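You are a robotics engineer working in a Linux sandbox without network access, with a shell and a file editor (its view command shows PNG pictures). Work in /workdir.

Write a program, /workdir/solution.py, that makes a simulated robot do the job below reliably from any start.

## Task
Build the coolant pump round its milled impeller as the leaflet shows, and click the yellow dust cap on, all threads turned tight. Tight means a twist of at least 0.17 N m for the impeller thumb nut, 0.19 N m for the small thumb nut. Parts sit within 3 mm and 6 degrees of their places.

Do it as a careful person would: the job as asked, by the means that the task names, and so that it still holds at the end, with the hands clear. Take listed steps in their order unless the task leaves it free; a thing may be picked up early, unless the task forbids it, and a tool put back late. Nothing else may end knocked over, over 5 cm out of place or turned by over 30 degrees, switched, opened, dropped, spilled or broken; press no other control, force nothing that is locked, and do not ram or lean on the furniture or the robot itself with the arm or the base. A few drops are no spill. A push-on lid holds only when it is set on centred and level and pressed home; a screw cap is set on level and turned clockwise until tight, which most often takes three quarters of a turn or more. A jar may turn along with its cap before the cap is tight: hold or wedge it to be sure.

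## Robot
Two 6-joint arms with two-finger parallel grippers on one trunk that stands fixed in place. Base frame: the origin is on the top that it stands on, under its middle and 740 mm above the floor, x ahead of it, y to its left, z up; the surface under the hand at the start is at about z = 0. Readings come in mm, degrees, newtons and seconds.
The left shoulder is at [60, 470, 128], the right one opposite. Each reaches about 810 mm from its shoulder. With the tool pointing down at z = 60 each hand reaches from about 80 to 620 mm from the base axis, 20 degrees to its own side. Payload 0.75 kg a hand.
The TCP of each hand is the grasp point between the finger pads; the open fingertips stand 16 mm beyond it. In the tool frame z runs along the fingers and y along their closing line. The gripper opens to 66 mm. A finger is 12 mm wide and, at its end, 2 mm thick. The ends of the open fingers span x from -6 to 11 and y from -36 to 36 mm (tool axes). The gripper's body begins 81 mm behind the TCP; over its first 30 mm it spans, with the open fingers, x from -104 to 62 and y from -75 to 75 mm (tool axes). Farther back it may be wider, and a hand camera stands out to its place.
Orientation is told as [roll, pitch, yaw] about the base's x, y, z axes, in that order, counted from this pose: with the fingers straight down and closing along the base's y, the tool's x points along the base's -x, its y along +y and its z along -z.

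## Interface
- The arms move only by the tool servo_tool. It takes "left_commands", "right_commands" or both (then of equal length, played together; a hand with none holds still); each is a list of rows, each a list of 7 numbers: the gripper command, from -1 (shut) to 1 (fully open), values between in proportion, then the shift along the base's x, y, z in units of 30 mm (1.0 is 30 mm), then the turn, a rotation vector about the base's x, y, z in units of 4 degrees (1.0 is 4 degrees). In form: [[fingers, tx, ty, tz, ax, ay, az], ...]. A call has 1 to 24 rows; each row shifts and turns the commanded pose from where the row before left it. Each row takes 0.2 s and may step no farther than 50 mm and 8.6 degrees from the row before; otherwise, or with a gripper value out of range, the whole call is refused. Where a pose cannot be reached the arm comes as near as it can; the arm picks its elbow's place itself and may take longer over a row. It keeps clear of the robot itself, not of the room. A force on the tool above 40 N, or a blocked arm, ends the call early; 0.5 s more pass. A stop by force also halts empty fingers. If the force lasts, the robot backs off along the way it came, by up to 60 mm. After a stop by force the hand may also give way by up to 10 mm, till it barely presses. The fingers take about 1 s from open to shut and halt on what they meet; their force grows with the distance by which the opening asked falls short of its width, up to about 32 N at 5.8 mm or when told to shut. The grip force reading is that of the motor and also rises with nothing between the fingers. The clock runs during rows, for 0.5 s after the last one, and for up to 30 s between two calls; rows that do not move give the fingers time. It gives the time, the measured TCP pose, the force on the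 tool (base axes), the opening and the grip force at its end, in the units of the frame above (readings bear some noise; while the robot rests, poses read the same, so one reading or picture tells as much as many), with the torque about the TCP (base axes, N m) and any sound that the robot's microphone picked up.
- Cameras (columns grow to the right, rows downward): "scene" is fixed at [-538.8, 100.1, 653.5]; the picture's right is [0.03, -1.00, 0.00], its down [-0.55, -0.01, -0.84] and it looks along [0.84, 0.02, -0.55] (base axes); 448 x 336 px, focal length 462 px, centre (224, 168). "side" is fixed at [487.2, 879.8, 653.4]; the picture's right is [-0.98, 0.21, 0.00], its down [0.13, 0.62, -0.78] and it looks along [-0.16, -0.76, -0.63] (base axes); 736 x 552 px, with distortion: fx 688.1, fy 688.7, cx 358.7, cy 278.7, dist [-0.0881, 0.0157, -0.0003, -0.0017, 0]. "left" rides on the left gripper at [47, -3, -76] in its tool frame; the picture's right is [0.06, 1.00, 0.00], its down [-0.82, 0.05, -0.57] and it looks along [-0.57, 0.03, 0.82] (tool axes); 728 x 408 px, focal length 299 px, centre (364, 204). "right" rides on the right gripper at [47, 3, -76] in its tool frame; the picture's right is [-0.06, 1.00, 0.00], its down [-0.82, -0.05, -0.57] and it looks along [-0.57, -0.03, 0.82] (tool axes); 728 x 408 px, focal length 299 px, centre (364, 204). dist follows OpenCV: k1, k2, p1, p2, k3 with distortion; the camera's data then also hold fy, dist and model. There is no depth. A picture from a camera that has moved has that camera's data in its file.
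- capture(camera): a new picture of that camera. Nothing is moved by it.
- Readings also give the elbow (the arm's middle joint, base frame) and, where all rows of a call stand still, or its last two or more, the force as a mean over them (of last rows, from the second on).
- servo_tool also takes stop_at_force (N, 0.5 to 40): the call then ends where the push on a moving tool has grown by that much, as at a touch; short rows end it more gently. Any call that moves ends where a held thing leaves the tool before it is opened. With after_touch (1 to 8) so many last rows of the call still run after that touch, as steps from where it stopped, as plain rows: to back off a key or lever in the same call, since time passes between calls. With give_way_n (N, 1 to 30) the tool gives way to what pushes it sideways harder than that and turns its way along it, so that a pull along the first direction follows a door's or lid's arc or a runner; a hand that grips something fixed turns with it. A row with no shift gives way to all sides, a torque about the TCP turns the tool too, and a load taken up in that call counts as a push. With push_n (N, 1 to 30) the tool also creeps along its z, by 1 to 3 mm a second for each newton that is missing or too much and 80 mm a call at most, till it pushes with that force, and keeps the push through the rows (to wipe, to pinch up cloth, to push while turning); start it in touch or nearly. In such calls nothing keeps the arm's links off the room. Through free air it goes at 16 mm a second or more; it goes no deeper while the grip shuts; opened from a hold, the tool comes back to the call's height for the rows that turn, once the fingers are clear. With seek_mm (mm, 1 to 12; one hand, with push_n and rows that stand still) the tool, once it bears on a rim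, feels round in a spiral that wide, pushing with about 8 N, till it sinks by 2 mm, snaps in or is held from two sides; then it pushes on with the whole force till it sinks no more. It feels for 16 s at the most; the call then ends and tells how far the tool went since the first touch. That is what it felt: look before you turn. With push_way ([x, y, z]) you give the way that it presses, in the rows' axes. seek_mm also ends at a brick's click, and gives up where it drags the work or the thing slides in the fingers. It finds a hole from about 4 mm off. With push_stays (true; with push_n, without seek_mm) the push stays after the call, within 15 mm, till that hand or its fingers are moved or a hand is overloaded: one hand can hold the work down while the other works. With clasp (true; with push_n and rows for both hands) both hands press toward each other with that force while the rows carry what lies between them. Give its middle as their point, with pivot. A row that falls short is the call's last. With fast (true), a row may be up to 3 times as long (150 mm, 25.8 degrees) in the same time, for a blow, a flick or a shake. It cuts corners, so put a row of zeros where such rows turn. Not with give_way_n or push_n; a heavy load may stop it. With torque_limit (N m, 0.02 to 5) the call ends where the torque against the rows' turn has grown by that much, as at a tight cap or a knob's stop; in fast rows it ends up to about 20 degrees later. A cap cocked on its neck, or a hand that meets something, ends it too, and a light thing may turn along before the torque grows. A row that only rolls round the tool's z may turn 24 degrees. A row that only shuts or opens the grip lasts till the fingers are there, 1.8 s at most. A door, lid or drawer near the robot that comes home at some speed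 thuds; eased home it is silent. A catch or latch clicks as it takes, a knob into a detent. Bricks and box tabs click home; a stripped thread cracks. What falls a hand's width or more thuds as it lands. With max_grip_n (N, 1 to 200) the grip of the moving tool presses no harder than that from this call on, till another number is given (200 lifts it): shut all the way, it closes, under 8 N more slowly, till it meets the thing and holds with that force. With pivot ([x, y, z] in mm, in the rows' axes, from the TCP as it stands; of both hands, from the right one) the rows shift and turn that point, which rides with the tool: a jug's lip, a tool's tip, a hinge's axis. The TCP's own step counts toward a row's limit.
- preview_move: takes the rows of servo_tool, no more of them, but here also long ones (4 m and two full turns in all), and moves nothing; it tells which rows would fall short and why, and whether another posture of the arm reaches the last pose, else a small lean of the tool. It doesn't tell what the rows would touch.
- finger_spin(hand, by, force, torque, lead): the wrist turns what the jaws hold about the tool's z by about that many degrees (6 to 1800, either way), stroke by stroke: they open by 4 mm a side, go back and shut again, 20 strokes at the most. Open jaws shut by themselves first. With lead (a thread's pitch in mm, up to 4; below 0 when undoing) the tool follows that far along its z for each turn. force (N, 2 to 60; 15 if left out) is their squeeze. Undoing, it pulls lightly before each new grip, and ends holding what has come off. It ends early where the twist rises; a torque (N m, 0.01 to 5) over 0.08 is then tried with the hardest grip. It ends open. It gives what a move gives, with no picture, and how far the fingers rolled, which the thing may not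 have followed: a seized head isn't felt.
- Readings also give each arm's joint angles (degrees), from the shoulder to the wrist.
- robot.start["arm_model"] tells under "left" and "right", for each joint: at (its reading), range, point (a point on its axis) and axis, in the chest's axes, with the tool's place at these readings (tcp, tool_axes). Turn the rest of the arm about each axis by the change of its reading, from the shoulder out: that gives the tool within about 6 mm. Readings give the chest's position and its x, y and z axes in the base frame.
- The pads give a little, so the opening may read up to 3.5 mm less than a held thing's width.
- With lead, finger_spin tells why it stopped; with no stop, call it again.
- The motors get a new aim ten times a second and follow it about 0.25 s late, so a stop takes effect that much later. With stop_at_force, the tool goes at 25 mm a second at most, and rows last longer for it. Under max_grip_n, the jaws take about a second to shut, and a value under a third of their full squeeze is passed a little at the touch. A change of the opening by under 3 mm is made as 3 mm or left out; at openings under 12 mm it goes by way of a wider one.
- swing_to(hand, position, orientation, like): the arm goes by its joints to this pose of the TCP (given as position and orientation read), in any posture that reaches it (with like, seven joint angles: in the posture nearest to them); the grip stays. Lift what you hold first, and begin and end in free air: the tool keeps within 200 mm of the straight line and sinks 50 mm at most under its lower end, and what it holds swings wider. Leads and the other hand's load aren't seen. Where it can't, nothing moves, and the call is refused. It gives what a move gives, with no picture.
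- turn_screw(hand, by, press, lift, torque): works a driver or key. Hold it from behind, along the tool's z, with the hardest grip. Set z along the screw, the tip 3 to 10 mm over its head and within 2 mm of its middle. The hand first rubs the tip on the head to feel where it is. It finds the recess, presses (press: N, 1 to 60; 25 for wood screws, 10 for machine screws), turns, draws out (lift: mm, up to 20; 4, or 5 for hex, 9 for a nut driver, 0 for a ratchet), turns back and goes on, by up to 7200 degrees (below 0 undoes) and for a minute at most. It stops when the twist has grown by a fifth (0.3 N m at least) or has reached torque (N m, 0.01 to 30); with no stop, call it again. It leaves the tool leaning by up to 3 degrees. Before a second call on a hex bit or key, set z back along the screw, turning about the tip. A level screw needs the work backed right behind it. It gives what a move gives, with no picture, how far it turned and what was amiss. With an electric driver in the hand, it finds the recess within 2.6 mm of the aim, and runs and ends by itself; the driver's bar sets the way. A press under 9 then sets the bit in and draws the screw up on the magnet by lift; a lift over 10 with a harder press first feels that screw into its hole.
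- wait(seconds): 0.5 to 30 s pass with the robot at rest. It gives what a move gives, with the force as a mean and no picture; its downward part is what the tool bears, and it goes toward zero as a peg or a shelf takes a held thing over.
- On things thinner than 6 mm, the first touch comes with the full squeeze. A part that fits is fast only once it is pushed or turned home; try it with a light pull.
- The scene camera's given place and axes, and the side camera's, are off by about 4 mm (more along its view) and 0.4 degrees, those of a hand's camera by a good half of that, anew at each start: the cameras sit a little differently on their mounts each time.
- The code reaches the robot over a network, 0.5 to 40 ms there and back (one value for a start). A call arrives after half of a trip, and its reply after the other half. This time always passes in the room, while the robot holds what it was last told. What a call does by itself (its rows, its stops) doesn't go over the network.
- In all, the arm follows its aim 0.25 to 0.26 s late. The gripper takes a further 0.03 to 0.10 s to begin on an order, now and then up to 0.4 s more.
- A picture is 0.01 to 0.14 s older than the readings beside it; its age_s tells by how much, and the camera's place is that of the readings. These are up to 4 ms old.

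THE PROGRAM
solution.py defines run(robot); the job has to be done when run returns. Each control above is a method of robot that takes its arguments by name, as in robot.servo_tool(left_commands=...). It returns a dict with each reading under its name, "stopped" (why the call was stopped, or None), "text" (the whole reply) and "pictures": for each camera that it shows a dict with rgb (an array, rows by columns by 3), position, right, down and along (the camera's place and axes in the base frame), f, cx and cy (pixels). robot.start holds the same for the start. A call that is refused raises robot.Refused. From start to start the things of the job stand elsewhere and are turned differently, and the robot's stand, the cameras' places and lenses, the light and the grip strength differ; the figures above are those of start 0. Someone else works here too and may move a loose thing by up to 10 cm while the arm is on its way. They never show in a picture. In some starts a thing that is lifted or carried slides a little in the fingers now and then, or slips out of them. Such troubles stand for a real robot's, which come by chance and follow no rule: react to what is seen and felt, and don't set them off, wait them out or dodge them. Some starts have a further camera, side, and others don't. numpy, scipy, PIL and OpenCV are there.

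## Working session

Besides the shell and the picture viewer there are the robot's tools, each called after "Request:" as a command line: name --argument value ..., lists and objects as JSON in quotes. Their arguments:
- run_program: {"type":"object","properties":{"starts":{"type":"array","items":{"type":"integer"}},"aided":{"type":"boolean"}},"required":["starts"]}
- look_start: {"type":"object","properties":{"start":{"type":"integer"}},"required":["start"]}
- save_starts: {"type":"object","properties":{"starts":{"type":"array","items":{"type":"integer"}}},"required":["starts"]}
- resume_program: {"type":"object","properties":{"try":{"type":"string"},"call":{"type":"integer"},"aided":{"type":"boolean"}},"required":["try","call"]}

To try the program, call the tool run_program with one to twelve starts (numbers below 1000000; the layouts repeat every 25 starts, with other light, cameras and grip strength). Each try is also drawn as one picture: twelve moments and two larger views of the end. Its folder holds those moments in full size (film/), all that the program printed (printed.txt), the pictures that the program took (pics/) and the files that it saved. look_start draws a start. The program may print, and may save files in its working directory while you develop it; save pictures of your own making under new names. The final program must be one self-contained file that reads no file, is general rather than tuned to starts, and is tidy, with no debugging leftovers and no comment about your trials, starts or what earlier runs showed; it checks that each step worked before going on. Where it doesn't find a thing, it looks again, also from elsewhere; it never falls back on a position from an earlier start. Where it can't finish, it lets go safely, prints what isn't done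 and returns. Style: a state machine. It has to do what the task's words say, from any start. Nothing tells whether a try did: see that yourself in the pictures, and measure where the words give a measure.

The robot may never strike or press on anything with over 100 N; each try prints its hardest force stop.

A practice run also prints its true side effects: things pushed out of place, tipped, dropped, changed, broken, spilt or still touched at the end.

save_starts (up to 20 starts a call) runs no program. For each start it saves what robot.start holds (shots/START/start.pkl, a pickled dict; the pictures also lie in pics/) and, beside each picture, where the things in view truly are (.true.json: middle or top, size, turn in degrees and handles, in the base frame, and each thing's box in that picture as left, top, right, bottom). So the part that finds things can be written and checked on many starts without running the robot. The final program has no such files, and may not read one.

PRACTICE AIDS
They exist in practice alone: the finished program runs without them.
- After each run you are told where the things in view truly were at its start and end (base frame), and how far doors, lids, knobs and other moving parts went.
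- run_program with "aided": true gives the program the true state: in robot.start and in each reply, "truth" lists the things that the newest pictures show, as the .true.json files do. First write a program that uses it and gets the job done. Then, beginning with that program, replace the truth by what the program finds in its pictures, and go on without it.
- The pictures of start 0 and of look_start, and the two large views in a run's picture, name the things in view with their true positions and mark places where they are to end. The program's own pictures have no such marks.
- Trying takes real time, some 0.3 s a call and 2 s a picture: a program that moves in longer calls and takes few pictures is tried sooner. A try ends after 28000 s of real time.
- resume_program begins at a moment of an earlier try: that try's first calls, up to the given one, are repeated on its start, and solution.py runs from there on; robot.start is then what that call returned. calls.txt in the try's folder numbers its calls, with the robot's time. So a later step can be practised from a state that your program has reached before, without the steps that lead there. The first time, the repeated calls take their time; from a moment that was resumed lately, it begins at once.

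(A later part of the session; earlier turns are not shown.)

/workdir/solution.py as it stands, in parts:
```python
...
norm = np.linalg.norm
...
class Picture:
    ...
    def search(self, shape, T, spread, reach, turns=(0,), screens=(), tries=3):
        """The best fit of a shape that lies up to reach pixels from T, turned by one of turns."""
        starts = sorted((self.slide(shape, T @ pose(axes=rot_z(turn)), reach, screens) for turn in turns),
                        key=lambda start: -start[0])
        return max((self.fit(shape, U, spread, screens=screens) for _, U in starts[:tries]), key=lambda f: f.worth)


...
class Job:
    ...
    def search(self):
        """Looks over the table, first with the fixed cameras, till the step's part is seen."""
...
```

Request:
run_program --starts '[50000,50001,50002,50003,50004,50005,50006,50007,50008,50009,50010,50011]'

```text
start 50000: the program ran to its end; ended at 867 s after 770 calls; force stops 0; side effects: none; picture: runs/056_start50000/film.png
truly, at the start (base frame, mm): shaft seal middle [609.0, 191.0, 5.0], turned 0.0 degrees; bronze spacer middle [145.0, 35.0, 5.0], turned -26.0 degrees; milled impeller middle [306.0, 442.0, 16.0], turned -29.0 degrees; dowel pin middle [172.0, -135.0, 24.0], turned -101.0 degrees; dowel pin middle [162.0, -184.0, 24.0], turned -101.0 degrees; pump casing middle [511.0, 108.0, 20.0], turned -141.0 degrees; inlet cover middle [289.0, -71.0, 19.0], turned -121.0 degrees; impeller thumb nut middle [406.0, 254.0, 11.0], turned -30.0 degrees; dust cap middle [64.0, -91.0, 7.0], turned 64.0 degrees; small thumb nut middle [72.0, 71.0, 8.0], turned 156.0 degrees; small thumb nut middle [149.0, 179.0, 8.0], turned -86.0 degrees; small thumb nut middle [51.0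, 225.0, 8.0], turned 68.0 degrees; pump pedestal middle [276.0, 120.0, 51.0], turned -135.0 degrees; leaflet middle [548.0, -121.0, 133.0], turned -135.0 degrees; dowel holder middle [167.0, -160.0, 10.0], turned -101.0 degrees
truly, at the end (base frame, mm): shaft seal middle [276.0, 121.0, 44.0], turned -45.0 degrees; milled impeller middle [276.0, 122.0, 73.0], turned -76.0 degrees; dowel pin middle [326.0, 136.0, 46.0], turned -74.0 degrees; dowel pin middle [238.0, 158.0, 46.0], turned -74.0 degrees; pump casing middle [275.0, 120.0, 60.0], turned -134.0 degrees; inlet cover middle [284.0, 113.0, 99.0], turned -134.0 degrees; impeller thumb nut middle [275.0, 122.0, 99.0], turned -15.0 degrees; dust cap middle [275.0, 122.0, 115.0], turned 96.0 degrees; small thumb nut middle [288.0, 173.0, 96.0], turned -100.0 degrees; small thumb nut middle [313.0, 85.0, 96.0], turned -27.0 degrees; small thumb nut middle [224.0, 107.0, 96.0], turned 141.0 degrees; dowel holder middle [167.0, -159.0, 10.0], turned -102.0 degrees; pump pedestal middle [275.0, 122.0, 51.0], turned -134.0 degrees; leaflet middle [548.0, -121.0, 133.0], turned -135.0 degrees
Tight: impeller thumb nut, 0.34 N m, 6.1 turns
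Tight: small thumb nut, 0.28 N m, 6.0 turns
Tight: small thumb nut, 0.29 N m, 6.0 turns
Tight: small thumb nut, 0.35 N m, 6.0 turns
The cap has clicked on.
The pump is built.

start 50001: the program ran to its end; ended at 883 s after 745 calls; force stops 0; side effects: none; picture: runs/056_start50001/film.png
truly, at the start (base frame, mm): shaft seal middle [285.0, 310.0, 5.0], turned 135.0 degrees; bronze spacer middle [364.0, 406.0, 5.0], turned -119.0 degrees; milled impeller middle [409.0, 349.0, 16.0], turned 99.0 degrees; dowel pin middle [153.0, -97.0, 24.0], turned -110.0 degrees; dowel pin middle [136.0, -144.0, 24.0], turned -110.0 degrees; pump casing middle [559.0, 285.0, 20.0], turned 41.0 degrees; inlet cover middle [77.0, 216.0, 19.0], turned -1.0 degrees; impeller thumb nut middle [355.0, 502.0, 11.0], turned -47.0 degrees; dust cap middle [26.0, -174.0, 7.0], turned -151.0 degrees; small thumb nut middle [105.0, 38.0, 8.0], turned 61.0 degrees; small thumb nut middle [357.0, 16.0, 8.0], turned -138.0 degrees; small thumb nut middle [229.0, -24.0, 8.0], turned 58.0 degrees; pump pedestal middle [276.0, 120.0, 51.0], turned -135.0 degrees; leaflet middle [497.0, -170.0, 133.0], turned -137.0 degrees
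truly, at the end (base frame, mm): shaft seal middle [276.0, 120.0, 44.0], turned 105.0 degrees; bronze spacer middle [276.0, 120.0, 53.0], turned -166.0 degrees; milled impeller middle [276.0, 120.0, 73.0], turned 43.0 degrees; dowel pin middle [239.0, 157.0, 46.0], turned -89.0 degrees; dowel pin middle [326.0, 134.0, 46.0], turned -90.0 degrees; pump casing middle [275.0, 118.0, 60.0], turned -135.0 degrees; inlet cover middle [279.0, 131.0, 99.0], turned -15.0 degrees; impeller thumb nut middle [276.0, 120.0, 99.0], turned -78.0 degrees; dust cap middle [276.0, 120.0, 115.0], turned -116.0 degrees; small thumb nut middle [313.0, 83.0, 96.0], turned 103.0 degrees; small thumb nut middle [225.0, 107.0, 96.0], turned -64.0 degrees; small thumb nut middle [290.0, 171.0, 96.0], turned -165.0 degrees; pump pedestal middle [276.0, 120.0, 51.0], turned -135.0 degrees; dowel holder middle [145.0, -121.0, 10.0], turned -110.0 degrees; leaflet middle [497.0, -170.0, 133.0], turned -137.0 degrees
Tight: impeller thumb nut, 0.35 N m, 6.1 turns
Tight: small thumb nut, 0.31 N m, 6.0 turns
Tight: small thumb nut, 0.28 N m, 6.0 turns
Tight: small thumb nut, 0.28 N m, 6.0 turns
The cap has clicked on.
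The pump is built.

start 50002: the program ran to its end; ended at 982 s after 850 calls; force stops 0; side effects: none; picture: runs/056_start50002/film.png
truly, at the start (base frame, mm): shaft seal middle [190.0, 165.0, 5.0], turned -83.0 degrees; bronze spacer middle [348.0, 338.0, 5.0], turned -42.0 degrees; milled impeller middle [281.0, 312.0, 16.0], turned -8.0 degrees; dowel pin middle [12.0, -164.0, 24.0], turned -121.0 degrees; dowel pin middle [-14.0, -207.0, 24.0], turned -121.0 degrees; pump casing middle [493.0, 112.0, 20.0], turned 144.0 degrees; inlet cover middle [145.0, -86.0, 19.0], turned -121.0 degrees; impeller thumb nut middle [266.0, 198.0, 11.0], turned -41.0 degrees; dust cap middle [119.0, -267.0, 7.0], turned 115.0 degrees; small thumb nut middle [136.0, 72.0, 8.0], turned -46.0 degrees; small thumb nut middle [71.0, 60.0, 8.0], turned 123.0 degrees; small thumb nut middle [450.0, -59.0, 8.0], turned 111.0 degrees; pump pedestal middle [276.0, 49.0, 51.0], turned -135.0 degrees; leaflet middle [583.0, -119.0, 133.0], turned -134.0 degrees; dowel holder middle [-1.0, -185.0, 10.0], turned -121.0 degrees
truly, at the end (base frame, mm): shaft seal middle [276.0, 50.0, 44.0], turned -85.0 degrees; bronze spacer middle [276.0, 49.0, 53.0], turned -75.0 degrees; milled impeller middle [276.0, 50.0, 73.0], turned -17.0 degrees; dowel pin middle [326.0, 63.0, 46.0], turned -165.0 degrees; dowel pin middle [239.0, 86.0, 46.0], turned -150.0 degrees; pump casing middle [275.0, 48.0, 60.0], turned -135.0 degrees; inlet cover middle [285.0, 41.0, 99.0], turned -135.0 degrees; impeller thumb nut middle [276.0, 49.0, 99.0], turned -9.0 degrees; dust cap middle [276.0, 50.0, 115.0], turned 116.0 degrees; small thumb nut middle [290.0, 101.0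, 96.0], turned 10.0 degrees; small thumb nut middle [313.0, 12.0, 96.0], turned -73.0 degrees; small thumb nut middle [225.0, 36.0, 96.0], turned 93.0 degrees; dowel holder middle [-1.0, -187.0, 10.0], turned -121.0 degrees; pump pedestal middle [276.0, 49.0, 51.0], turned -135.0 degrees
Tight: impeller thumb nut, 0.29 N m, 6.1 turns
Tight: small thumb nut, 0.29 N m, 6.0 turns
Tight: small thumb nut, 0.36 N m, 6.1 turns
Tight: small thumb nut, 0.32 N m, 6.0 turns
The cap has clicked on.
The pump is built.

start 50003: the program ran to its end; ended at 1004 s after 888 calls; force stops 0; side effects: none; picture: runs/056_start50003/film.png
truly, at the start (base frame, mm): shaft seal middle [318.0, 396.0, 5.0], turned -146.0 degrees; bronze spacer middle [399.0, 24.0, 5.0], turned 161.0 degrees; milled impeller middle [530.0, 250.0, 16.0], turned 62.0 degrees; dowel pin middle [158.0, -93.0, 24.0], turned -121.0 degrees; dowel pin middle [133.0, -136.0, 24.0], turned -121.0 degrees; pump casing middle [425.0, 174.0, 20.0], turned -139.0 degrees; inlet cover middle [221.0, -250.0, 19.0], turned 48.0 degrees; impeller thumb nut middle [387.0, 313.0, 11.0], turned 127.0 degrees; dust cap middle [-44.0, -158.0, 7.0], turned 61.0 degrees; small thumb nut middle [23.0, -218.0, 8.0], turned -119.0 degrees; small thumb nut middle [157.0, 93.0, 8.0], turned 14.0 degrees; small thumb nut middle [166.0, -343.0, 8.0], turned -122.0 degrees; pump pedestal middle [276.0, 49.0, 51.0], turned -135.0 degrees; leaflet middle [556.0, -76.0, 133.0], turned -145.0 degrees; dowel holder middle [145.0, -115.0, 10.0], turned -121.0 degrees
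truly, at the end (base frame, mm): shaft seal middle [276.0, 50.0, 44.0], turned 166.0 degrees; bronze spacer middle [276.0, 50.0, 53.0], turned 131.0 degrees; milled impeller middle [276.0, 50.0, 73.0], turned 44.0 degrees; dowel pin middle [326.0, 63.0, 46.0], turned -105.0 degrees; dowel pin middle [239.0, 86.0, 46.0], turned -134.0 degrees; pump casing middle [275.0, 48.0, 60.0], turned -135.0 degrees; inlet cover middle [264.0, 47.0, 99.0], turned 105.0 degrees; impeller thumb nut middle [276.0, 50.0, 99.0], turned 129.0 degrees; dust cap middle [276.0, 50.0, 115.0], turned 30.0 degrees; small thumb nut middle [289.0, 101.0, 96.0], turned -1.0 degrees; small thumb nut middle [313.0, 12.0, 96.0], turned 119.0 degrees; small thumb nut middle [225.0, 36.0, 96.0], turned -110.0 degrees; dowel holder middle [146.0, -114.0, 10.0], turned -121.0 degrees; pump pedestal middle [276.0, 50.0, 51.0], turned -135.0 degrees
Tight: impeller thumb nut, 0.28 N m, 6.0 turns
Tight: small thumb nut, 0.27 N m, 6.1 turns
Tight: small thumb nut, 0.29 N m, 6.1 turns
Tight: small thumb nut, 0.29 N m, 6.0 turns
The cap has clicked on.
The pump is built.

start 50004: the program ran to its end; ended at 951 s after 821 calls; force stops 0; side effects: none; picture: runs/056_start50004/film.png
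truly, at the start (base frame, mm): shaft seal middle [69.0, 53.0, 5.0], turned -55.0 degrees; bronze spacer middle [287.0, 258.0, 5.0], turned -63.0 degrees; milled impeller middle [587.0, 138.0, 16.0], turned 118.0 degrees; dowel pin middle [62.0, -79.0, 24.0], turned -140.0 degrees; dowel pin middle [24.0, -111.0, 24.0], turned -140.0 degrees; pump casing middle [447.0, 217.0, 20.0], turned -64.0 degrees; inlet cover middle [210.0, -137.0, 19.0], turned 117.0 degrees; impeller thumb nut middle [177.0, 265.0, 11.0], turned 73.0 degrees; dust cap middle [75.0, -182.0, 7.0], turned -60.0 degrees; small thumb nut middle [252.0, 189.0, 8.0], turned -114.0 degrees; small thumb nut middle [273.0, -273.0, 8.0], turned 121.0 degrees; small thumb nut middle [122.0, 2.0, 8.0], turned 66.0 degrees; pump pedestal middle [276.0, 50.0, 51.0], turned -135.0 degrees; dowel holder middle [43.0, -95.0, 10.0], turned -140.0 degrees; leaflet middle [572.0, -205.0, 133.0], turned -136.0 degrees
truly, at the end (base frame, mm): shaft seal middle [276.0, 50.0, 44.0], turned -147.0 degrees; bronze spacer middle [275.0, 50.0, 53.0], turned -78.0 degrees; milled impeller middle [276.0, 49.0, 73.0], turned 104.0 degrees; pump casing middle [275.0, 48.0, 60.0], turned -136.0 degrees; inlet cover middle [279.0, 62.0, 99.0], turned -16.0 degrees; impeller thumb nut middle [276.0, 50.0, 99.0], turned 122.0 degrees; dust cap middle [276.0, 50.0, 115.0], turned -76.0 degrees; small thumb nut middle [289.0, 101.0, 96.0], turned -104.0 degrees; small thumb nut middle [225.0, 36.0, 96.0], turned -109.0 degrees; small thumb nut middle [313.0, 12.0, 96.0], turned 167.0 degrees; pump pedestal middle [276.0, 50.0, 51.0], turned -135.0 degrees; dowel holder middle [43.0, -96.0, 10.0], turned -139.0 degrees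; leaflet middle [572.0, -205.0, 133.0], turned -136.0 degrees
Tight: impeller thumb nut, 0.32 N m, 6.0 turns
Tight: small thumb nut, 0.28 N m, 6.0 turns
Tight: small thumb nut, 0.33 N m, 6.0 turns
Tight: small thumb nut, 0.30 N m, 6.0 turns
The cap has clicked on.
The pump is built.

start 50005: the program ran to its end; ended at 1059 s after 925 calls; force stops 0; side effects: none; picture: runs/056_start50005/film.png
truly, at the start (base frame, mm): shaft seal middle [155.0, 83.0, 5.0], turned -108.0 degrees; bronze spacer middle [302.0, 204.0, 5.0], turned -140.0 degrees; milled impeller middle [566.0, 344.0, 16.0], turned 26.0 degrees; dowel pin middle [72.0, -86.0, 24.0], turned -150.0 degrees; dowel pin middle [29.0, -111.0, 24.0], turned -150.0 degrees; pump casing middle [447.0, 125.0, 20.0], turned -148.0 degrees; inlet cover middle [218.0, -160.0, 19.0], turned 33.0 degrees; impeller thumb nut middle [512.0, 246.0, 11.0], turned -142.0 degrees; dust cap middle [-101.0, -232.0, 7.0], turned -60.0 degrees; small thumb nut middle [130.0, -231.0, 8.0], turned -75.0 degrees; small thumb nut middle [150.0, 147.0, 8.0], turned -58.0 degrees; small thumb nut middle [155.0, -367.0, 8.0], turned 24.0 degrees; pump pedestal middle [276.0, 50.0, 51.0], turned -135.0 degrees; dowel holder middle [51.0, -99.0, 10.0], turned -150.0 degrees; leaflet middle [587.0, -129.0, 133.0], turned -141.0 degrees
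truly, at the end (base frame, mm): shaft seal middle [275.0, 50.0, 45.0], turned -108.0 degrees; bronze spacer middle [276.0, 50.0, 53.0], turned -157.0 degrees; milled impeller middle [276.0, 50.0, 73.0], turned -16.0 degrees; dowel pin middle [326.0, 63.0, 46.0], turned -120.0 degrees; dowel pin middle [239.0, 86.0, 46.0], turned -120.0 degrees; pump casing middle [275.0, 48.0, 60.0], turned -135.0 degrees; inlet cover middle [285.0, 42.0, 99.0], turned -135.0 degrees; impeller thumb nut middle [276.0, 50.0, 99.0], turned -119.0 degrees; dust cap middle [276.0, 50.0, 115.0], turned -105.0 degrees; small thumb nut middle [289.0, 101.0, 96.0], turned 12.0 degrees; small thumb nut middle [313.0, 12.0, 96.0], turned 46.0 degrees; small thumb nut middle [225.0, 36.0, 96.0], turned 112.0 degrees; dowel holder middle [52.0, -100.0, 10.0], turned -149.0 degrees; pump pedestal middle [276.0, 50.0, 51.0], turned -135.0 degrees
Tight: impeller thumb nut, 0.27 N m, 6.0 turns
Tight: small thumb nut, 0.30 N m, 6.0 turns
Tight: small thumb nut, 0.28 N m, 6.1 turns
Tight: small thumb nut, 0.27 N m, 6.0 turns
The cap has clicked on.
The pump is built.

start 50006: the program ran to its end; ended at 993 s after 842 calls; force stops 0; side effects: none; picture: runs/056_start50006/film.png
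truly, at the start (base frame, mm): shaft seal middle [415.0, 177.0, 5.0], turned -171.0 degrees; bronze spacer middle [217.0, 213.0, 5.0], turned 95.0 degrees; milled impeller middle [537.0, 288.0, 16.0], turned -122.0 degrees; dowel pin middle [7.0, -110.0, 24.0], turned -113.0 degrees; dowel pin middle [-13.0, -156.0, 24.0], turned -113.0 degrees; pump casing middle [388.0, 387.0, 20.0], turned 165.0 degrees; inlet cover middle [204.0, -184.0, 19.0], turned -54.0 degrees; impeller thumb nut middle [107.0, 248.0, 11.0], turned -141.0 degrees; dust cap middle [-37.0, -356.0, 7.0], turned -172.0 degrees; small thumb nut middle [42.0, -279.0, 8.0], turned -110.0 degrees; small thumb nut middle [206.0, 144.0, 8.0], turned 19.0 degrees; small thumb nut middle [321.0, 168.0, 8.0], turned -108.0 degrees; leaflet middle [535.0, -145.0, 133.0], turned -128.0 degrees; pump pedestal middle [240.0, 14.0, 51.0], turned -135.0 degrees
truly, at the end (base frame, mm): shaft seal middle [240.0, 14.0, 45.0], turned 160.0 degrees; bronze spacer middle [240.0, 14.0, 53.0], turned 95.0 degrees; milled impeller middle [240.0, 14.0, 73.0], turned -137.0 degrees; dowel pin middle [291.0, 28.0, 46.0], turned -121.0 degrees; dowel pin middle [203.0, 51.0, 46.0], turned -151.0 degrees; pump casing middle [239.0, 13.0, 60.0], turned -135.0 degrees; inlet cover middle [228.0, 11.0, 99.0], turned 105.0 degrees; impeller thumb nut middle [240.0, 14.0, 99.0], turned -76.0 degrees; dust cap middle [240.0, 14.0, 115.0], turned -104.0 degrees; small thumb nut middle [189.0, 0.0, 96.0], turned -6.0 degrees; small thumb nut middle [278.0, -23.0, 96.0], turned 30.0 degrees; small thumb nut middle [254.0, 65.0, 96.0], turned -94.0 degrees; dowel holder middle [-2.0, -135.0, 10.0], turned -113.0 degrees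; pump pedestal middle [240.0, 14.0, 51.0], turned -135.0 degrees; leaflet middle [535.0, -145.0, 133.0], turned -128.0 degrees
Tight: impeller thumb nut, 0.27 N m, 6.0 turns
Tight: small thumb nut, 0.30 N m, 6.0 turns
Tight: small thumb nut, 0.29 N m, 6.1 turns
Tight: small thumb nut, 0.29 N m, 6.0 turns
The cap has clicked on.
The pump is built.

start 50007: the program ran to its end; ended at 1006 s after 876 calls; force stops 0; side effects: none; picture: runs/056_start50007/film.png
truly, at the start (base frame, mm): shaft seal middle [387.0, 272.0, 5.0], turned -11.0 degrees; bronze spacer middle [109.0, 99.0, 5.0], turned -153.0 degrees; milled impeller middle [546.0, 375.0, 16.0], turned -17.0 degrees; dowel pin middle [91.0, -169.0, 24.0], turned -143.0 degrees; dowel pin middle [51.0, -199.0, 24.0], turned -143.0 degrees; pump casing middle [501.0, 86.0, 20.0], turned -114.0 degrees; inlet cover middle [272.0, -156.0, 19.0], turned -140.0 degrees; impeller thumb nut middle [403.0, 178.0, 11.0], turned 13.0 degrees; dust cap middle [-33.0, -104.0, 7.0], turned 17.0 degrees; small thumb nut middle [328.0, -62.0, 8.0], turned -47.0 degrees; small thumb nut middle [87.0, -268.0, 8.0], turned -126.0 degrees; small thumb nut middle [-54.0, -204.0, 8.0], turned 158.0 degrees; pump pedestal middle [276.0, 50.0, 51.0], turned -135.0 degrees; leaflet middle [565.0, -203.0, 133.0], turned -136.0 degrees; dowel holder middle [71.0, -184.0, 10.0], turned -143.0 degrees
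truly, at the end (base frame, mm): shaft seal middle [275.0, 50.0, 44.0], turned -43.0 degrees; bronze spacer middle [276.0, 49.0, 53.0], turned -126.0 degrees; milled impeller middle [276.0, 50.0, 73.0], turned -17.0 degrees; dowel pin middle [326.0, 63.0, 46.0], turned -150.0 degrees; dowel pin middle [239.0, 86.0, 46.0], turned -165.0 degrees; pump casing middle [274.0, 47.0, 60.0], turned -135.0 degrees; inlet cover middle [285.0, 40.0, 99.0], turned -135.0 degrees; impeller thumb nut middle [276.0, 50.0, 99.0], turned 44.0 degrees; dust cap middle [276.0, 49.0, 116.0], turned -57.0 degrees; small thumb nut middle [289.0, 101.0, 96.0], turned 12.0 degrees; small thumb nut middle [224.0, 36.0, 96.0], turned 39.0 degrees; small thumb nut middle [313.0, 12.0, 96.0], turned 135.0 degrees; dowel holder middle [70.0, -186.0, 10.0], turned -142.0 degrees; pump pedestal middle [276.0, 50.0, 51.0], turned -135.0 degrees; leaflet middle [565.0, -203.0, 133.0], turned -136.0 degrees
Tight: impeller thumb nut, 0.30 N m, 6.1 turns
Tight: small thumb nut, 0.32 N m, 6.0 turns
Tight: small thumb nut, 0.28 N m, 6.0 turns
Tight: small thumb nut, 0.29 N m, 6.0 turns
The cap has clicked on.
The pump is built.

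start 50008: the program ran to its end; ended at 978 s after 881 calls; force stops 0; side effects: none; picture: runs/056_start50008/film.png
truly, at the start (base frame, mm): shaft seal middle [355.0, 224.0, 5.0], turned 111.0 degrees; bronze spacer middle [509.0, 402.0, 5.0], turned 137.0 degrees; milled impeller middle [175.0, 279.0, 16.0], turned -170.0 degrees; dowel pin middle [123.0, -166.0, 24.0], turned -162.0 degrees; dowel pin middle [76.0, -181.0, 24.0], turned -162.0 degrees; pump casing middle [502.0, 153.0, 20.0], turned 9.0 degrees; inlet cover middle [223.0, -95.0, 19.0], turned 121.0 degrees; impeller thumb nut middle [418.0, 295.0, 11.0], turned -97.0 degrees; dust cap middle [0.0, -104.0, 7.0], turned 126.0 degrees; small thumb nut middle [41.0, 101.0, 8.0], turned -83.0 degrees; small thumb nut middle [139.0, 209.0, 8.0], turned 10.0 degrees; small thumb nut middle [345.0, 21.0, 8.0], turned -82.0 degrees; pump pedestal middle [276.0, 120.0, 51.0], turned -135.0 degrees; dowel holder middle [99.0, -174.0, 10.0], turned -162.0 degrees; leaflet middle [589.0, -112.0, 133.0], turned -132.0 degrees
truly, at the end (base frame, mm): shaft seal middle [276.0, 120.0, 44.0], turned 65.0 degrees; bronze spacer middle [276.0, 120.0, 53.0], turned 75.0 degrees; milled impeller middle [276.0, 120.0, 73.0], turned -136.0 degrees; dowel pin middle [239.0, 157.0, 46.0], turned -135.0 degrees; dowel pin middle [326.0, 133.0, 46.0], turned -120.0 degrees; pump casing middle [275.0, 118.0, 60.0], turned -135.0 degrees; inlet cover middle [265.0, 116.0, 99.0], turned 105.0 degrees; impeller thumb nut middle [276.0, 120.0, 99.0], turned -81.0 degrees; dust cap middle [276.0, 120.0, 115.0], turned -175.0 degrees; small thumb nut middle [290.0, 171.0, 96.0], turned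 53.0 degrees; small thumb nut middle [313.0, 83.0, 96.0], turned 21.0 degrees; small thumb nut middle [225.0, 106.0, 96.0], turned -69.0 degrees; dowel holder middle [100.0, -174.0, 10.0], turned -164.0 degrees; pump pedestal middle [276.0, 120.0, 51.0], turned -135.0 degrees
Tight: impeller thumb nut, 0.33 N m, 6.0 turns
Tight: small thumb nut, 0.30 N m, 6.0 turns
Tight: small thumb nut, 0.32 N m, 6.1 turns
Tight: small thumb nut, 0.32 N m, 6.0 turns
Trouble: the hand was stopped on its way down
The cap has clicked on.
The pump is built.

start 50009: the program ran to its end; ended at 1034 s after 878 calls; force stops 0; side effects: none; picture: runs/056_start50009/film.png
truly, at the start (base frame, mm): shaft seal middle [502.0, 466.0, 5.0], turned 77.0 degrees; bronze spacer middle [264.0, 401.0, 5.0], turned -66.0 degrees; milled impeller middle [365.0, 480.0, 16.0], turned -174.0 degrees; dowel pin middle [199.0, -75.0, 24.0], turned -126.0 degrees; dowel pin middle [169.0, -115.0, 24.0], turned -126.0 degrees; pump casing middle [415.0, 214.0, 20.0], turned 47.0 degrees; inlet cover middle [154.0, -261.0, 19.0], turned 146.0 degrees; impeller thumb nut middle [592.0, 230.0, 11.0], turned -113.0 degrees; dust cap middle [120.0, 82.0, 7.0], turned -142.0 degrees; small thumb nut middle [225.0, 242.0, 8.0], turned 62.0 degrees; small thumb nut middle [166.0, -10.0, 8.0], turned 27.0 degrees; small thumb nut middle [-131.0, -21.0, 8.0], turned -32.0 degrees; leaflet middle [471.0, -145.0, 133.0], turned -136.0 degrees; dowel holder middle [184.0, -95.0, 10.0], turned -126.0 degrees; pump pedestal middle [276.0, 120.0, 51.0], turned -135.0 degrees
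truly, at the end (base frame, mm): shaft seal middle [276.0, 120.0, 44.0], turned 16.0 degrees; bronze spacer middle [275.0, 120.0, 53.0], turned -109.0 degrees; milled impeller middle [276.0, 120.0, 73.0], turned 163.0 degrees; dowel pin middle [239.0, 157.0, 46.0], turned -121.0 degrees; dowel pin middle [326.0, 133.0, 46.0], turned -90.0 degrees; pump casing middle [275.0, 118.0, 60.0], turned -136.0 degrees; inlet cover middle [285.0, 111.0, 99.0], turned -135.0 degrees; impeller thumb nut middle [276.0, 120.0, 99.0], turned -78.0 degrees; dust cap middle [276.0, 120.0, 115.0], turned -112.0 degrees; small thumb nut middle [225.0, 107.0, 96.0], turned 134.0 degrees; small thumb nut middle [313.0, 83.0, 96.0], turned 37.0 degrees; small thumb nut middle [289.0, 171.0, 96.0], turned 16.0 degrees; pump pedestal middle [276.0, 120.0, 51.0], turned -135.0 degrees; dowel holder middle [183.0, -94.0, 10.0], turned -126.0 degrees; leaflet middle [471.0, -145.0, 133.0], turned -136.0 degrees
Tight: impeller thumb nut, 0.36 N m, 6.1 turns
Tight: small thumb nut, 0.34 N m, 6.0 turns
Tight: small thumb nut, 0.32 N m, 6.0 turns
Tight: small thumb nut, 0.35 N m, 6.1 turns
The cap has clicked on.
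The pump is built.

start 50010: the program ran to its end; ended at 968 s after 863 calls; force stops 0; side effects: none; picture: runs/056_start50010/film.png
truly, at the start (base frame, mm): shaft seal middle [191.0, 152.0, 5.0], turned -79.0 degrees; bronze spacer middle [424.0, 258.0, 5.0], turned 176.0 degrees; milled impeller middle [358.0, 331.0, 16.0], turned 137.0 degrees; dowel pin middle [154.0, -219.0, 24.0], turned -160.0 degrees; dowel pin middle [107.0, -237.0, 24.0], turned -160.0 degrees; pump casing middle [541.0, 59.0, 20.0], turned -51.0 degrees; inlet cover middle [379.0, -124.0, 19.0], turned -122.0 degrees; impeller thumb nut middle [311.0, 224.0, 11.0], turned 82.0 degrees; dust cap middle [117.0, -48.0, 7.0], turned -74.0 degrees; small thumb nut middle [392.0, 213.0, 8.0], turned -49.0 degrees; small thumb nut middle [-45.0, -219.0, 8.0], turned -45.0 degrees; small thumb nut middle [139.0, 109.0, 8.0], turned 10.0 degrees; pump pedestal middle [276.0, 49.0, 51.0], turned -135.0 degrees; leaflet middle [599.0, -182.0, 133.0], turned -137.0 degrees; dowel holder middle [130.0, -228.0, 10.0], turned -160.0 degrees
truly, at the end (base frame, mm): shaft seal middle [275.0, 49.0, 45.0], turned -76.0 degrees; bronze spacer middle [276.0, 50.0, 53.0], turned 114.0 degrees; milled impeller middle [276.0, 49.0, 73.0], turned 103.0 degrees; dowel pin middle [239.0, 86.0, 46.0], turned -179.0 degrees; dowel pin middle [326.0, 63.0, 46.0], turned -166.0 degrees; pump casing middle [275.0, 48.0, 60.0], turned -135.0 degrees; inlet cover middle [285.0, 41.0, 99.0], turned -135.0 degrees; impeller thumb nut middle [276.0, 50.0, 99.0], turned 118.0 degrees; dust cap middle [276.0, 50.0, 115.0], turned -60.0 degrees; small thumb nut middle [224.0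, 36.0, 96.0], turned -36.0 degrees; small thumb nut middle [313.0, 12.0, 96.0], turned 74.0 degrees; small thumb nut middle [289.0, 101.0, 96.0], turned 138.0 degrees; dowel holder middle [130.0, -227.0, 10.0], turned -159.0 degrees; pump pedestal middle [276.0, 50.0, 51.0], turned -135.0 degrees; leaflet middle [599.0, -182.0, 133.0], turned -137.0 degrees
Tight: impeller thumb nut, 0.29 N m, 6.0 turns
Tight: small thumb nut, 0.28 N m, 6.0 turns
Tight: small thumb nut, 0.30 N m, 6.0 turns
Tight: small thumb nut, 0.31 N m, 6.0 turns
The cap has clicked on.
The pump is built.

start 50011: the program ran to its end; ended at 1002 s after 869 calls; force stops 0; side effects: none; picture: runs/056_start50011/film.png
truly, at the start (base frame, mm): shaft seal middle [394.0, 376.0, 5.0], turned 46.0 degrees; bronze spacer middle [315.0, 475.0, 5.0], turned 33.0 degrees; milled impeller middle [600.0, 254.0, 16.0], turned 127.0 degrees; dowel pin middle [152.0, -12.0, 24.0], turned -133.0 degrees; dowel pin middle [118.0, -49.0, 24.0], turned -133.0 degrees; pump casing middle [478.0, 160.0, 20.0], turned -128.0 degrees; inlet cover middle [383.0, -36.0, 19.0], turned 130.0 degrees; impeller thumb nut middle [458.0, 379.0, 11.0], turned 150.0 degrees; dust cap middle [106.0, 86.0, 7.0], turned 72.0 degrees; small thumb nut middle [202.0, 24.0, 8.0], turned 155.0 degrees; small thumb nut middle [4.0, -109.0, 8.0], turned -107.0 degrees; small thumb nut middle [191.0, -248.0, 8.0], turned 122.0 degrees; pump pedestal middle [276.0, 120.0, 51.0], turned -135.0 degrees; dowel holder middle [135.0, -31.0, 10.0], turned -133.0 degrees
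truly, at the end (base frame, mm): shaft seal middle [276.0, 120.0, 44.0], turned 1.0 degrees; bronze spacer middle [276.0, 120.0, 53.0], turned -28.0 degrees; milled impeller middle [276.0, 120.0, 73.0], turned 104.0 degrees; dowel pin middle [239.0, 157.0, 46.0], turned -121.0 degrees; dowel pin middle [326.0, 134.0, 46.0], turned -90.0 degrees; pump casing middle [274.0, 118.0, 60.0], turned -134.0 degrees; inlet cover middle [264.0, 117.0, 99.0], turned 105.0 degrees; impeller thumb nut middle [276.0, 120.0, 99.0], turned 154.0 degrees; dust cap middle [276.0, 120.0, 115.0], turned 105.0 degrees; small thumb nut middle [313.0, 83.0, 96.0], turned -133.0 degrees; small thumb nut middle [289.0, 171.0, 96.0], turned -48.0 degrees; small thumb nut middle [224.0, 107.0, 96.0], turned -164.0 degrees; pump pedestal middle [276.0, 120.0, 51.0], turned -135.0 degrees; dowel holder middle [135.0, -29.0, 10.0], turned -133.0 degrees
Tight: impeller thumb nut, 0.30 N m, 6.0 turns
Tight: small thumb nut, 0.33 N m, 6.0 turns
Tight: small thumb nut, 0.29 N m, 6.0 turns
Tight: small thumb nut, 0.27 N m, 6.1 turns
The cap has clicked on.
The pump is built.
```

```bash
cd /workdir && cat tmp/inner.py | head -50; ls runs/056_start50000 runs/056_start50000/film; ls runs/056_start50000/pics | wc -l; cat runs/056_start50008/printed.txt
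```

```text
import sys,glob,json,numpy as np,cv2
run=sys.argv[1]
PED={0:None}
import re
peds=json.loads(sys.argv[2])
tiles=[];ends=[]
for d in sorted(glob.glob(f'runs/{run}_start*')):
    s=d.split('start')[1]; P=np.array([*peds[s],65.])
    cands=[]
    for j in sorted(glob.glob(d+'/pics/*.json'),key=lambda p:int(p.split('/')[-1].split('_')[0])):
        if not re.search('_(left|right)',j): continue
        c=json.load(open(j)); pos=np.array(c['position'])
        if np.linalg.norm(pos[:2]-P[:2])>110 or pos[2]>300: continue
        R=np.array([c['right'],c['down'],c['along']]); v=R@(P-pos)
        if v[2]<40: continue
        u=v[:2]/v[2]*c['f']+[c['cx'],c['cy']]
        im=cv2.imread(j[:-5]+'.png')
        r=int(85/v[2]*c['f'])
        crop=cv2.getRectSubPix(im,(2*r,2*r),(float(u[0]),float(u[1])))
        b,g,rr=[crop[...,i].astype(int) for i in range(3)]
        cands.append((j,crop,((b>rr+35)&(b>g+15)).mean()))
    first=next(i for i,c in enumerate(cands) if c[2]>0.08)
    for lst,c in((tiles,cands[first-1]),(ends,cands[-1])):
        t=cv2.resize(c[1],(330,330),interpolation=cv2.INTER_CUBIC); cv2.putText(t,s+' '+c[0].split('/')[-1][:-5],(4,16),0,0.55,(0,0,255),2); lst.append(t)
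for name,lst in(('inner',tiles),('ends',ends)):
    while len(lst)%4: lst.append(np.zeros_like(lst[0]))
    cv2.imwrite(f'tmp/{name}_{run}.png',np.vstack([np.hstack(lst[i:i+4]) for i in range(0,len(lst),4)]))
runs/056_start50000:
calls.txt
film
film.png
pics
printed.txt
solution.py

runs/056_start50000/film:
00_0s.png
01_32s.png
02_67s.png
03_101s.png
04_142s.png
05_205s.png
06_288s.png
07_398s.png
08_554s.png
09_648s.png
10_758s.png
11_867s.png
250
Tight: impeller thumb nut, 0.33 N m, 6.0 turns
Tight: small thumb nut, 0.30 N m, 6.0 turns
Tight: small thumb nut, 0.32 N m, 6.1 turns
Tight: small thumb nut, 0.32 N m, 6.0 turns
Trouble: the hand was stopped on its way down
The cap has clicked on.
The pump is built.
```

View /workdir/runs/056_start50004/film.png

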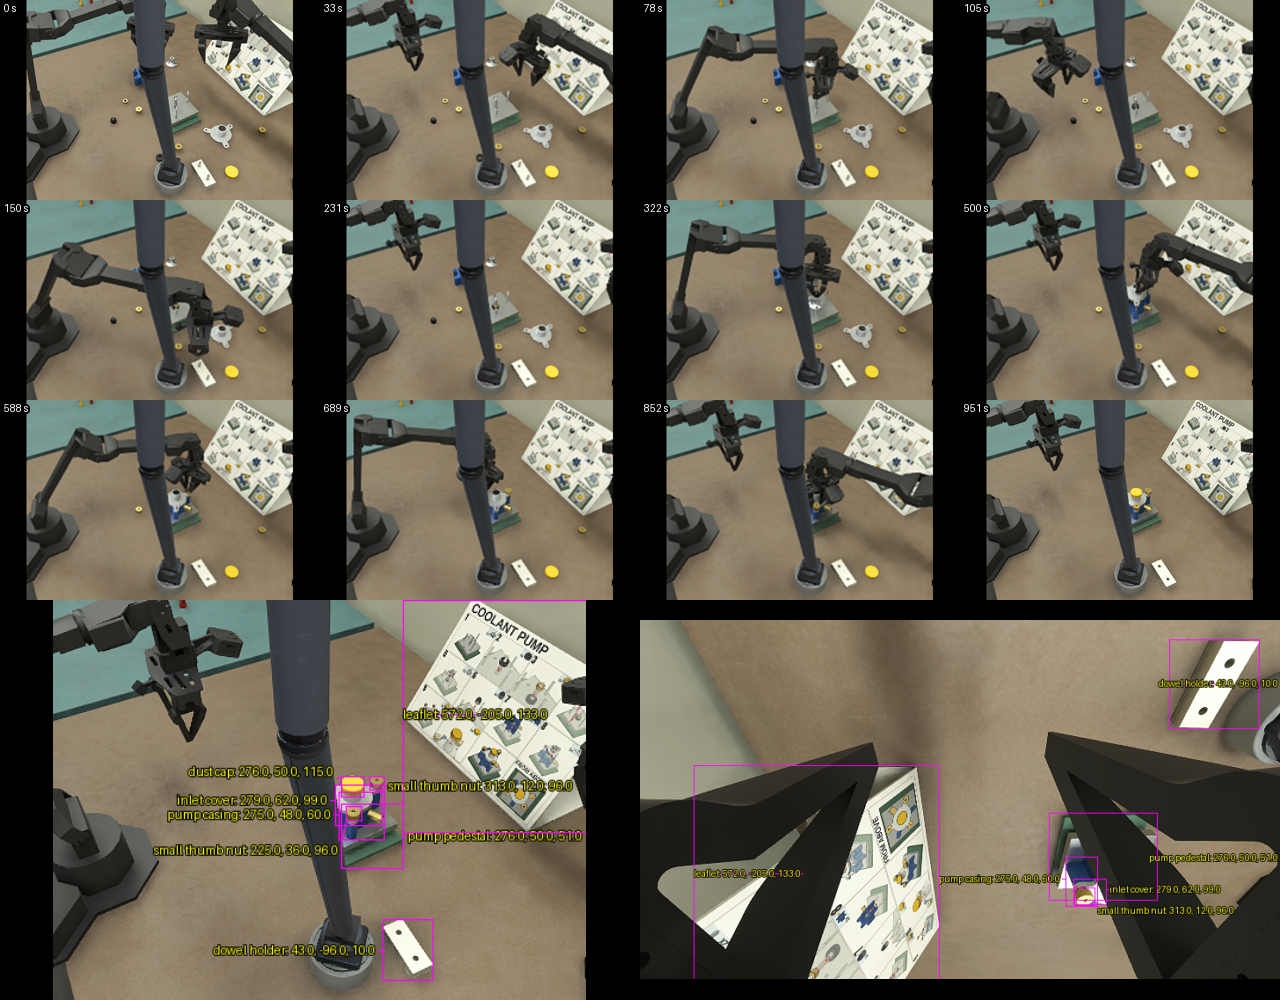

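```bash
cd /workdir && python3 tmp/inner.py 056 '{"50000":[276,120],"50001":[276,120],"50002":[276,49],"50003":[276,49],"50004":[276,50],"50005":[276,50],"50006":[240,14],"50007":[276,50],"50008":[276,120],"50009":[276,120],"50010":[276,49],"50011":[276,120]}' && ls -la tmp/inner_056.png tmp/ends_056.png
```

```text
-rw-r--r-- 1 agent agent 1887223 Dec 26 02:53 tmp/ends_056.png
-rw-r--r-- 1 agent agent 1744479 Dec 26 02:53 tmp/inner_056.png
```

View /workdir/tmp/inner_056.png

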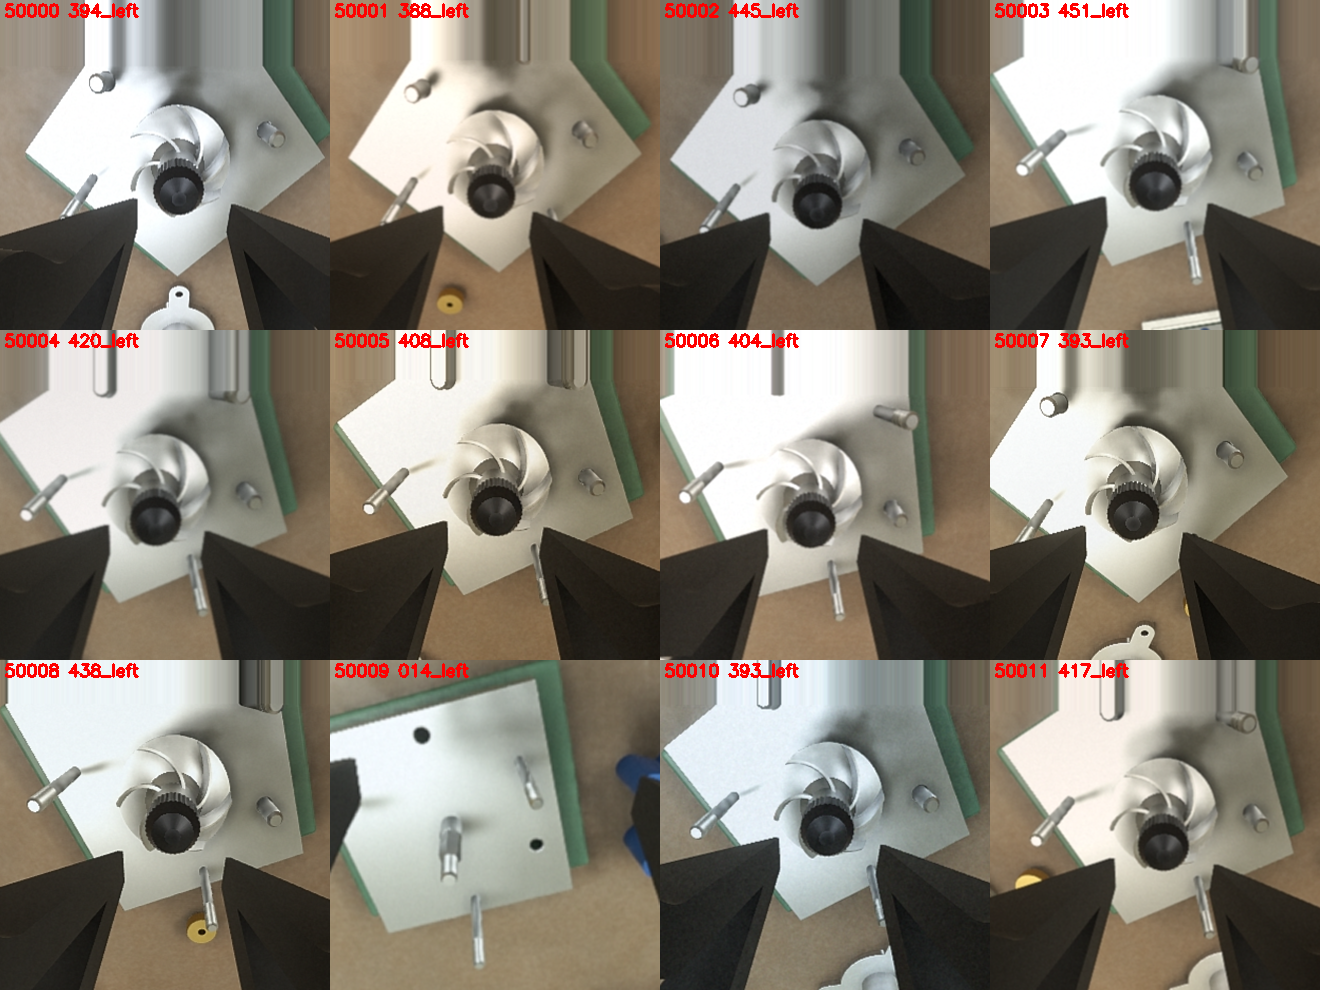

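View /workdir/tmp/ends_056.png

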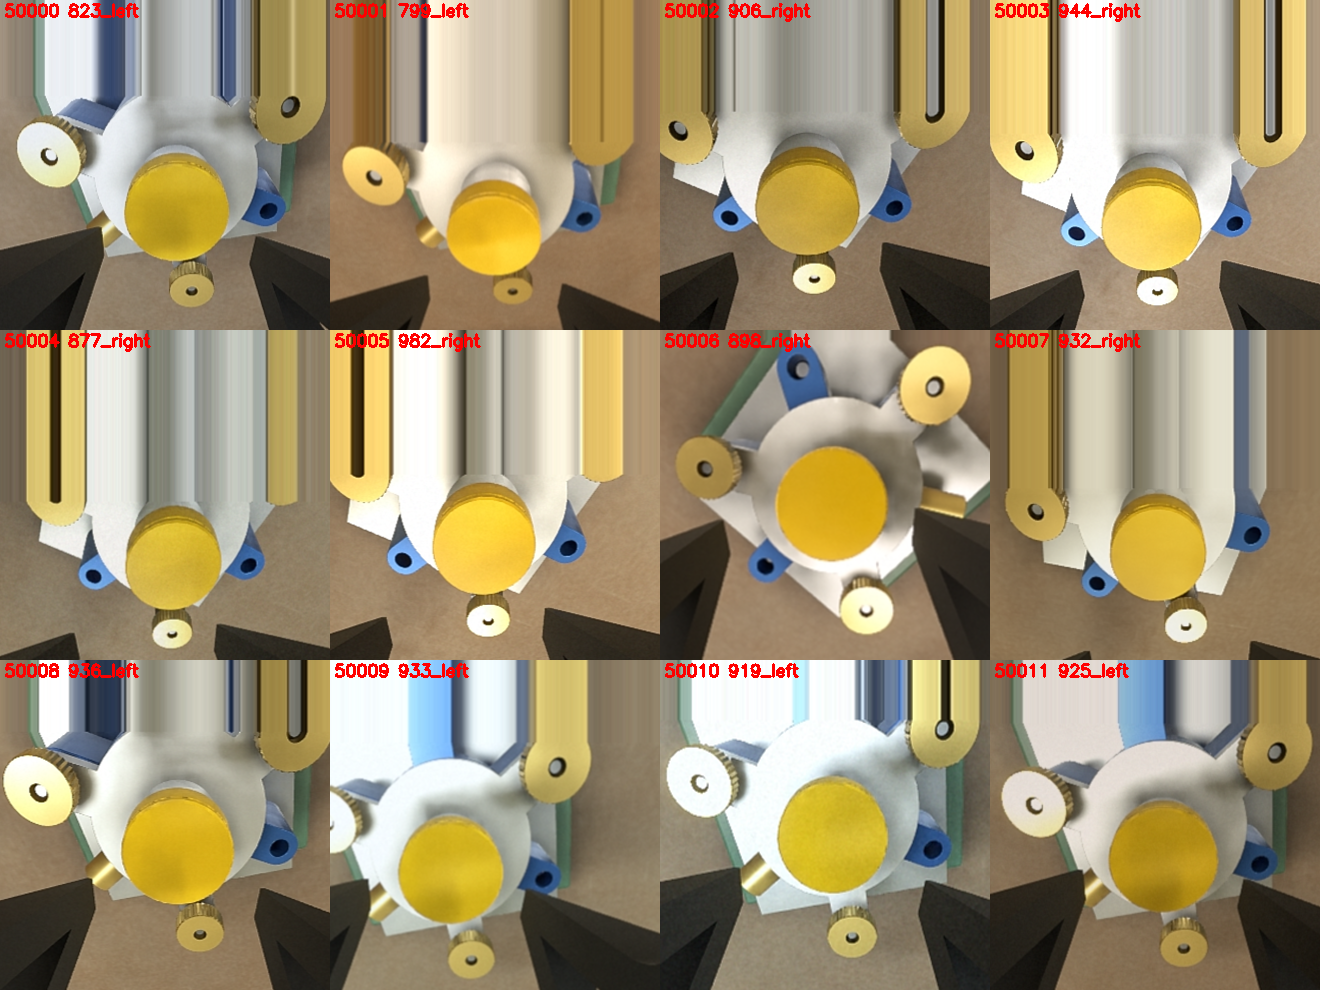

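```bash
cd /workdir && python3 - <<'E'
import glob,json,re,numpy as np,cv2
d='runs/056_start50000'; P=np.array([276,120,50.])
tiles=[]
for j in sorted(glob.glob(d+'/pics/*.json'),key=lambda p:int(p.split('/')[-1].split('_')[0])):
    n=int(j.split('/')[-1].split('_')[0])
    if not re.search('_(left|right)',j) or n>300: continue
    c=json.load(open(j)); pos=np.array(c['position'])
    if np.linalg.norm(pos[:2]-P[:2])>130 or pos[2]>300: continue
    R=np.array([c['right'],c['down'],c['along']]); v=R@(P-pos)
    if v[2]<40: continue
    u=v[:2]/v[2]*c['f']+[c['cx'],c['cy']]
    im=cv2.imread(j[:-5]+'.png'); r=int(45/v[2]*c['f'])
    t=cv2.resize(cv2.getRectSubPix(im,(2*r,2*r),(float(u[0]),float(u[1]))),(160,160),interpolation=cv2.INTER_CUBIC)
    cv2.putText(t,str(n),(4,16),0,0.55,(0,0,255),2); tiles.append(t)
tiles=tiles[:40]
while len(tiles)%8: tiles.append(np.zeros_like(tiles[0]))
cv2.imwrite('tmp/spacer_50000.png',np.vstack([np.hstack(tiles[i:i+8]) for i in range(0,len(tiles),8)]))
E
tail -62 runs/056_start50008/calls.txt | cut -c1-170 | head -40; grep -n "stopped on its way down" -B22 solution.py | sed -n 1,40p
```

```text
820 918.5 s servo_tool
821 919.8 s servo_tool
822 920.5 s servo_tool
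823 921.8 s servo_tool
824 924.3 s swing_to
825 924.3 s preview_move
826 925.2 s servo_tool
827 925.2 s capture
828 927.1 s preview_move
829 928.0 s servo_tool
830 928.9 s servo_tool
831 930.2 s servo_tool
832 930.2 s capture
833 931.6 s servo_tool
834 932.7 s servo_tool
835 933.8 s servo_tool
836 935.1 s servo_tool
837 935.8 s servo_tool
838 937.1 s servo_tool
839 939.5 s swing_to
840 939.6 s preview_move
841 940.5 s servo_tool
842 940.5 s capture
843 942.3 s preview_move
844 944.0 s preview_move
845 945.3 s servo_tool
846 946.0 s servo_tool
847 947.3 s servo_tool
848 947.4 s capture
849 949.2 s servo_tool
850 950.7 s servo_tool
851 952.0 s servo_tool
852 952.7 s servo_tool
853 955.0 s servo_tool
854 955.0 s capture
855 956.2 s servo_tool
856 957.6 s servo_tool
857 957.6 s capture
858 958.7 s swing_to
859 958.7 s preview_move
1844-
1845-    def see_load(self, arm, picture):
1846-        """Finds how the load sits in the fingers. Tells whether the picture bears that out, as far as it shows it."""
1847-        fit = fit_in_hand(picture, arm.load, arm.held, arm.mount, self.room.hiding(picture))
1848-        arm.held, arm.load.likeness = arm.mount @ fit.T, max(fit.share, 0.75)
1849-        return fit.share > 0.25 or fit.count < 15
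1850-
1851-    def see_seated(self, picture):
1852-        """Where a picture shows the step's part at its seat or above it, if it does."""
1853-        kind, back = self.step.kind, inverse(picture.camera)
1854-        seat, screens = self.pedestal.T @ self.seat, self.room.hiding(picture)
1855-        spread = (1, 1, 1.5, 1.5, 1.5, 3 if kind.period else 0.1)
1856-        fits = [picture.fit(kind.shape, back @ seat @ pose(UP * height), spread, (4, 2.5, 1.5, 1.5), screens)
1857-                for height in np.arange(0, self.step.entry + 3, 3)]
1858-        fit = max(fits, key=lambda f: f.worth + 0.08 * (f is fits[0]))
1859-        return picture.camera @ fit.T if fit.share > 0.45 and fit.count > 15 else None
1860-
1861-    def sink(self, arm, T, point, least=1.0):
1862-        """Creeps till a point of the tool is as at pose T, going down by least at any rate."""
1863-        way = arm.miss(T, point)
1864-        way[2] = min(way[2], -least)
1865-        if not arm.creep(way):
1866:            raise Trouble("the hand was stopped on its way down")
```

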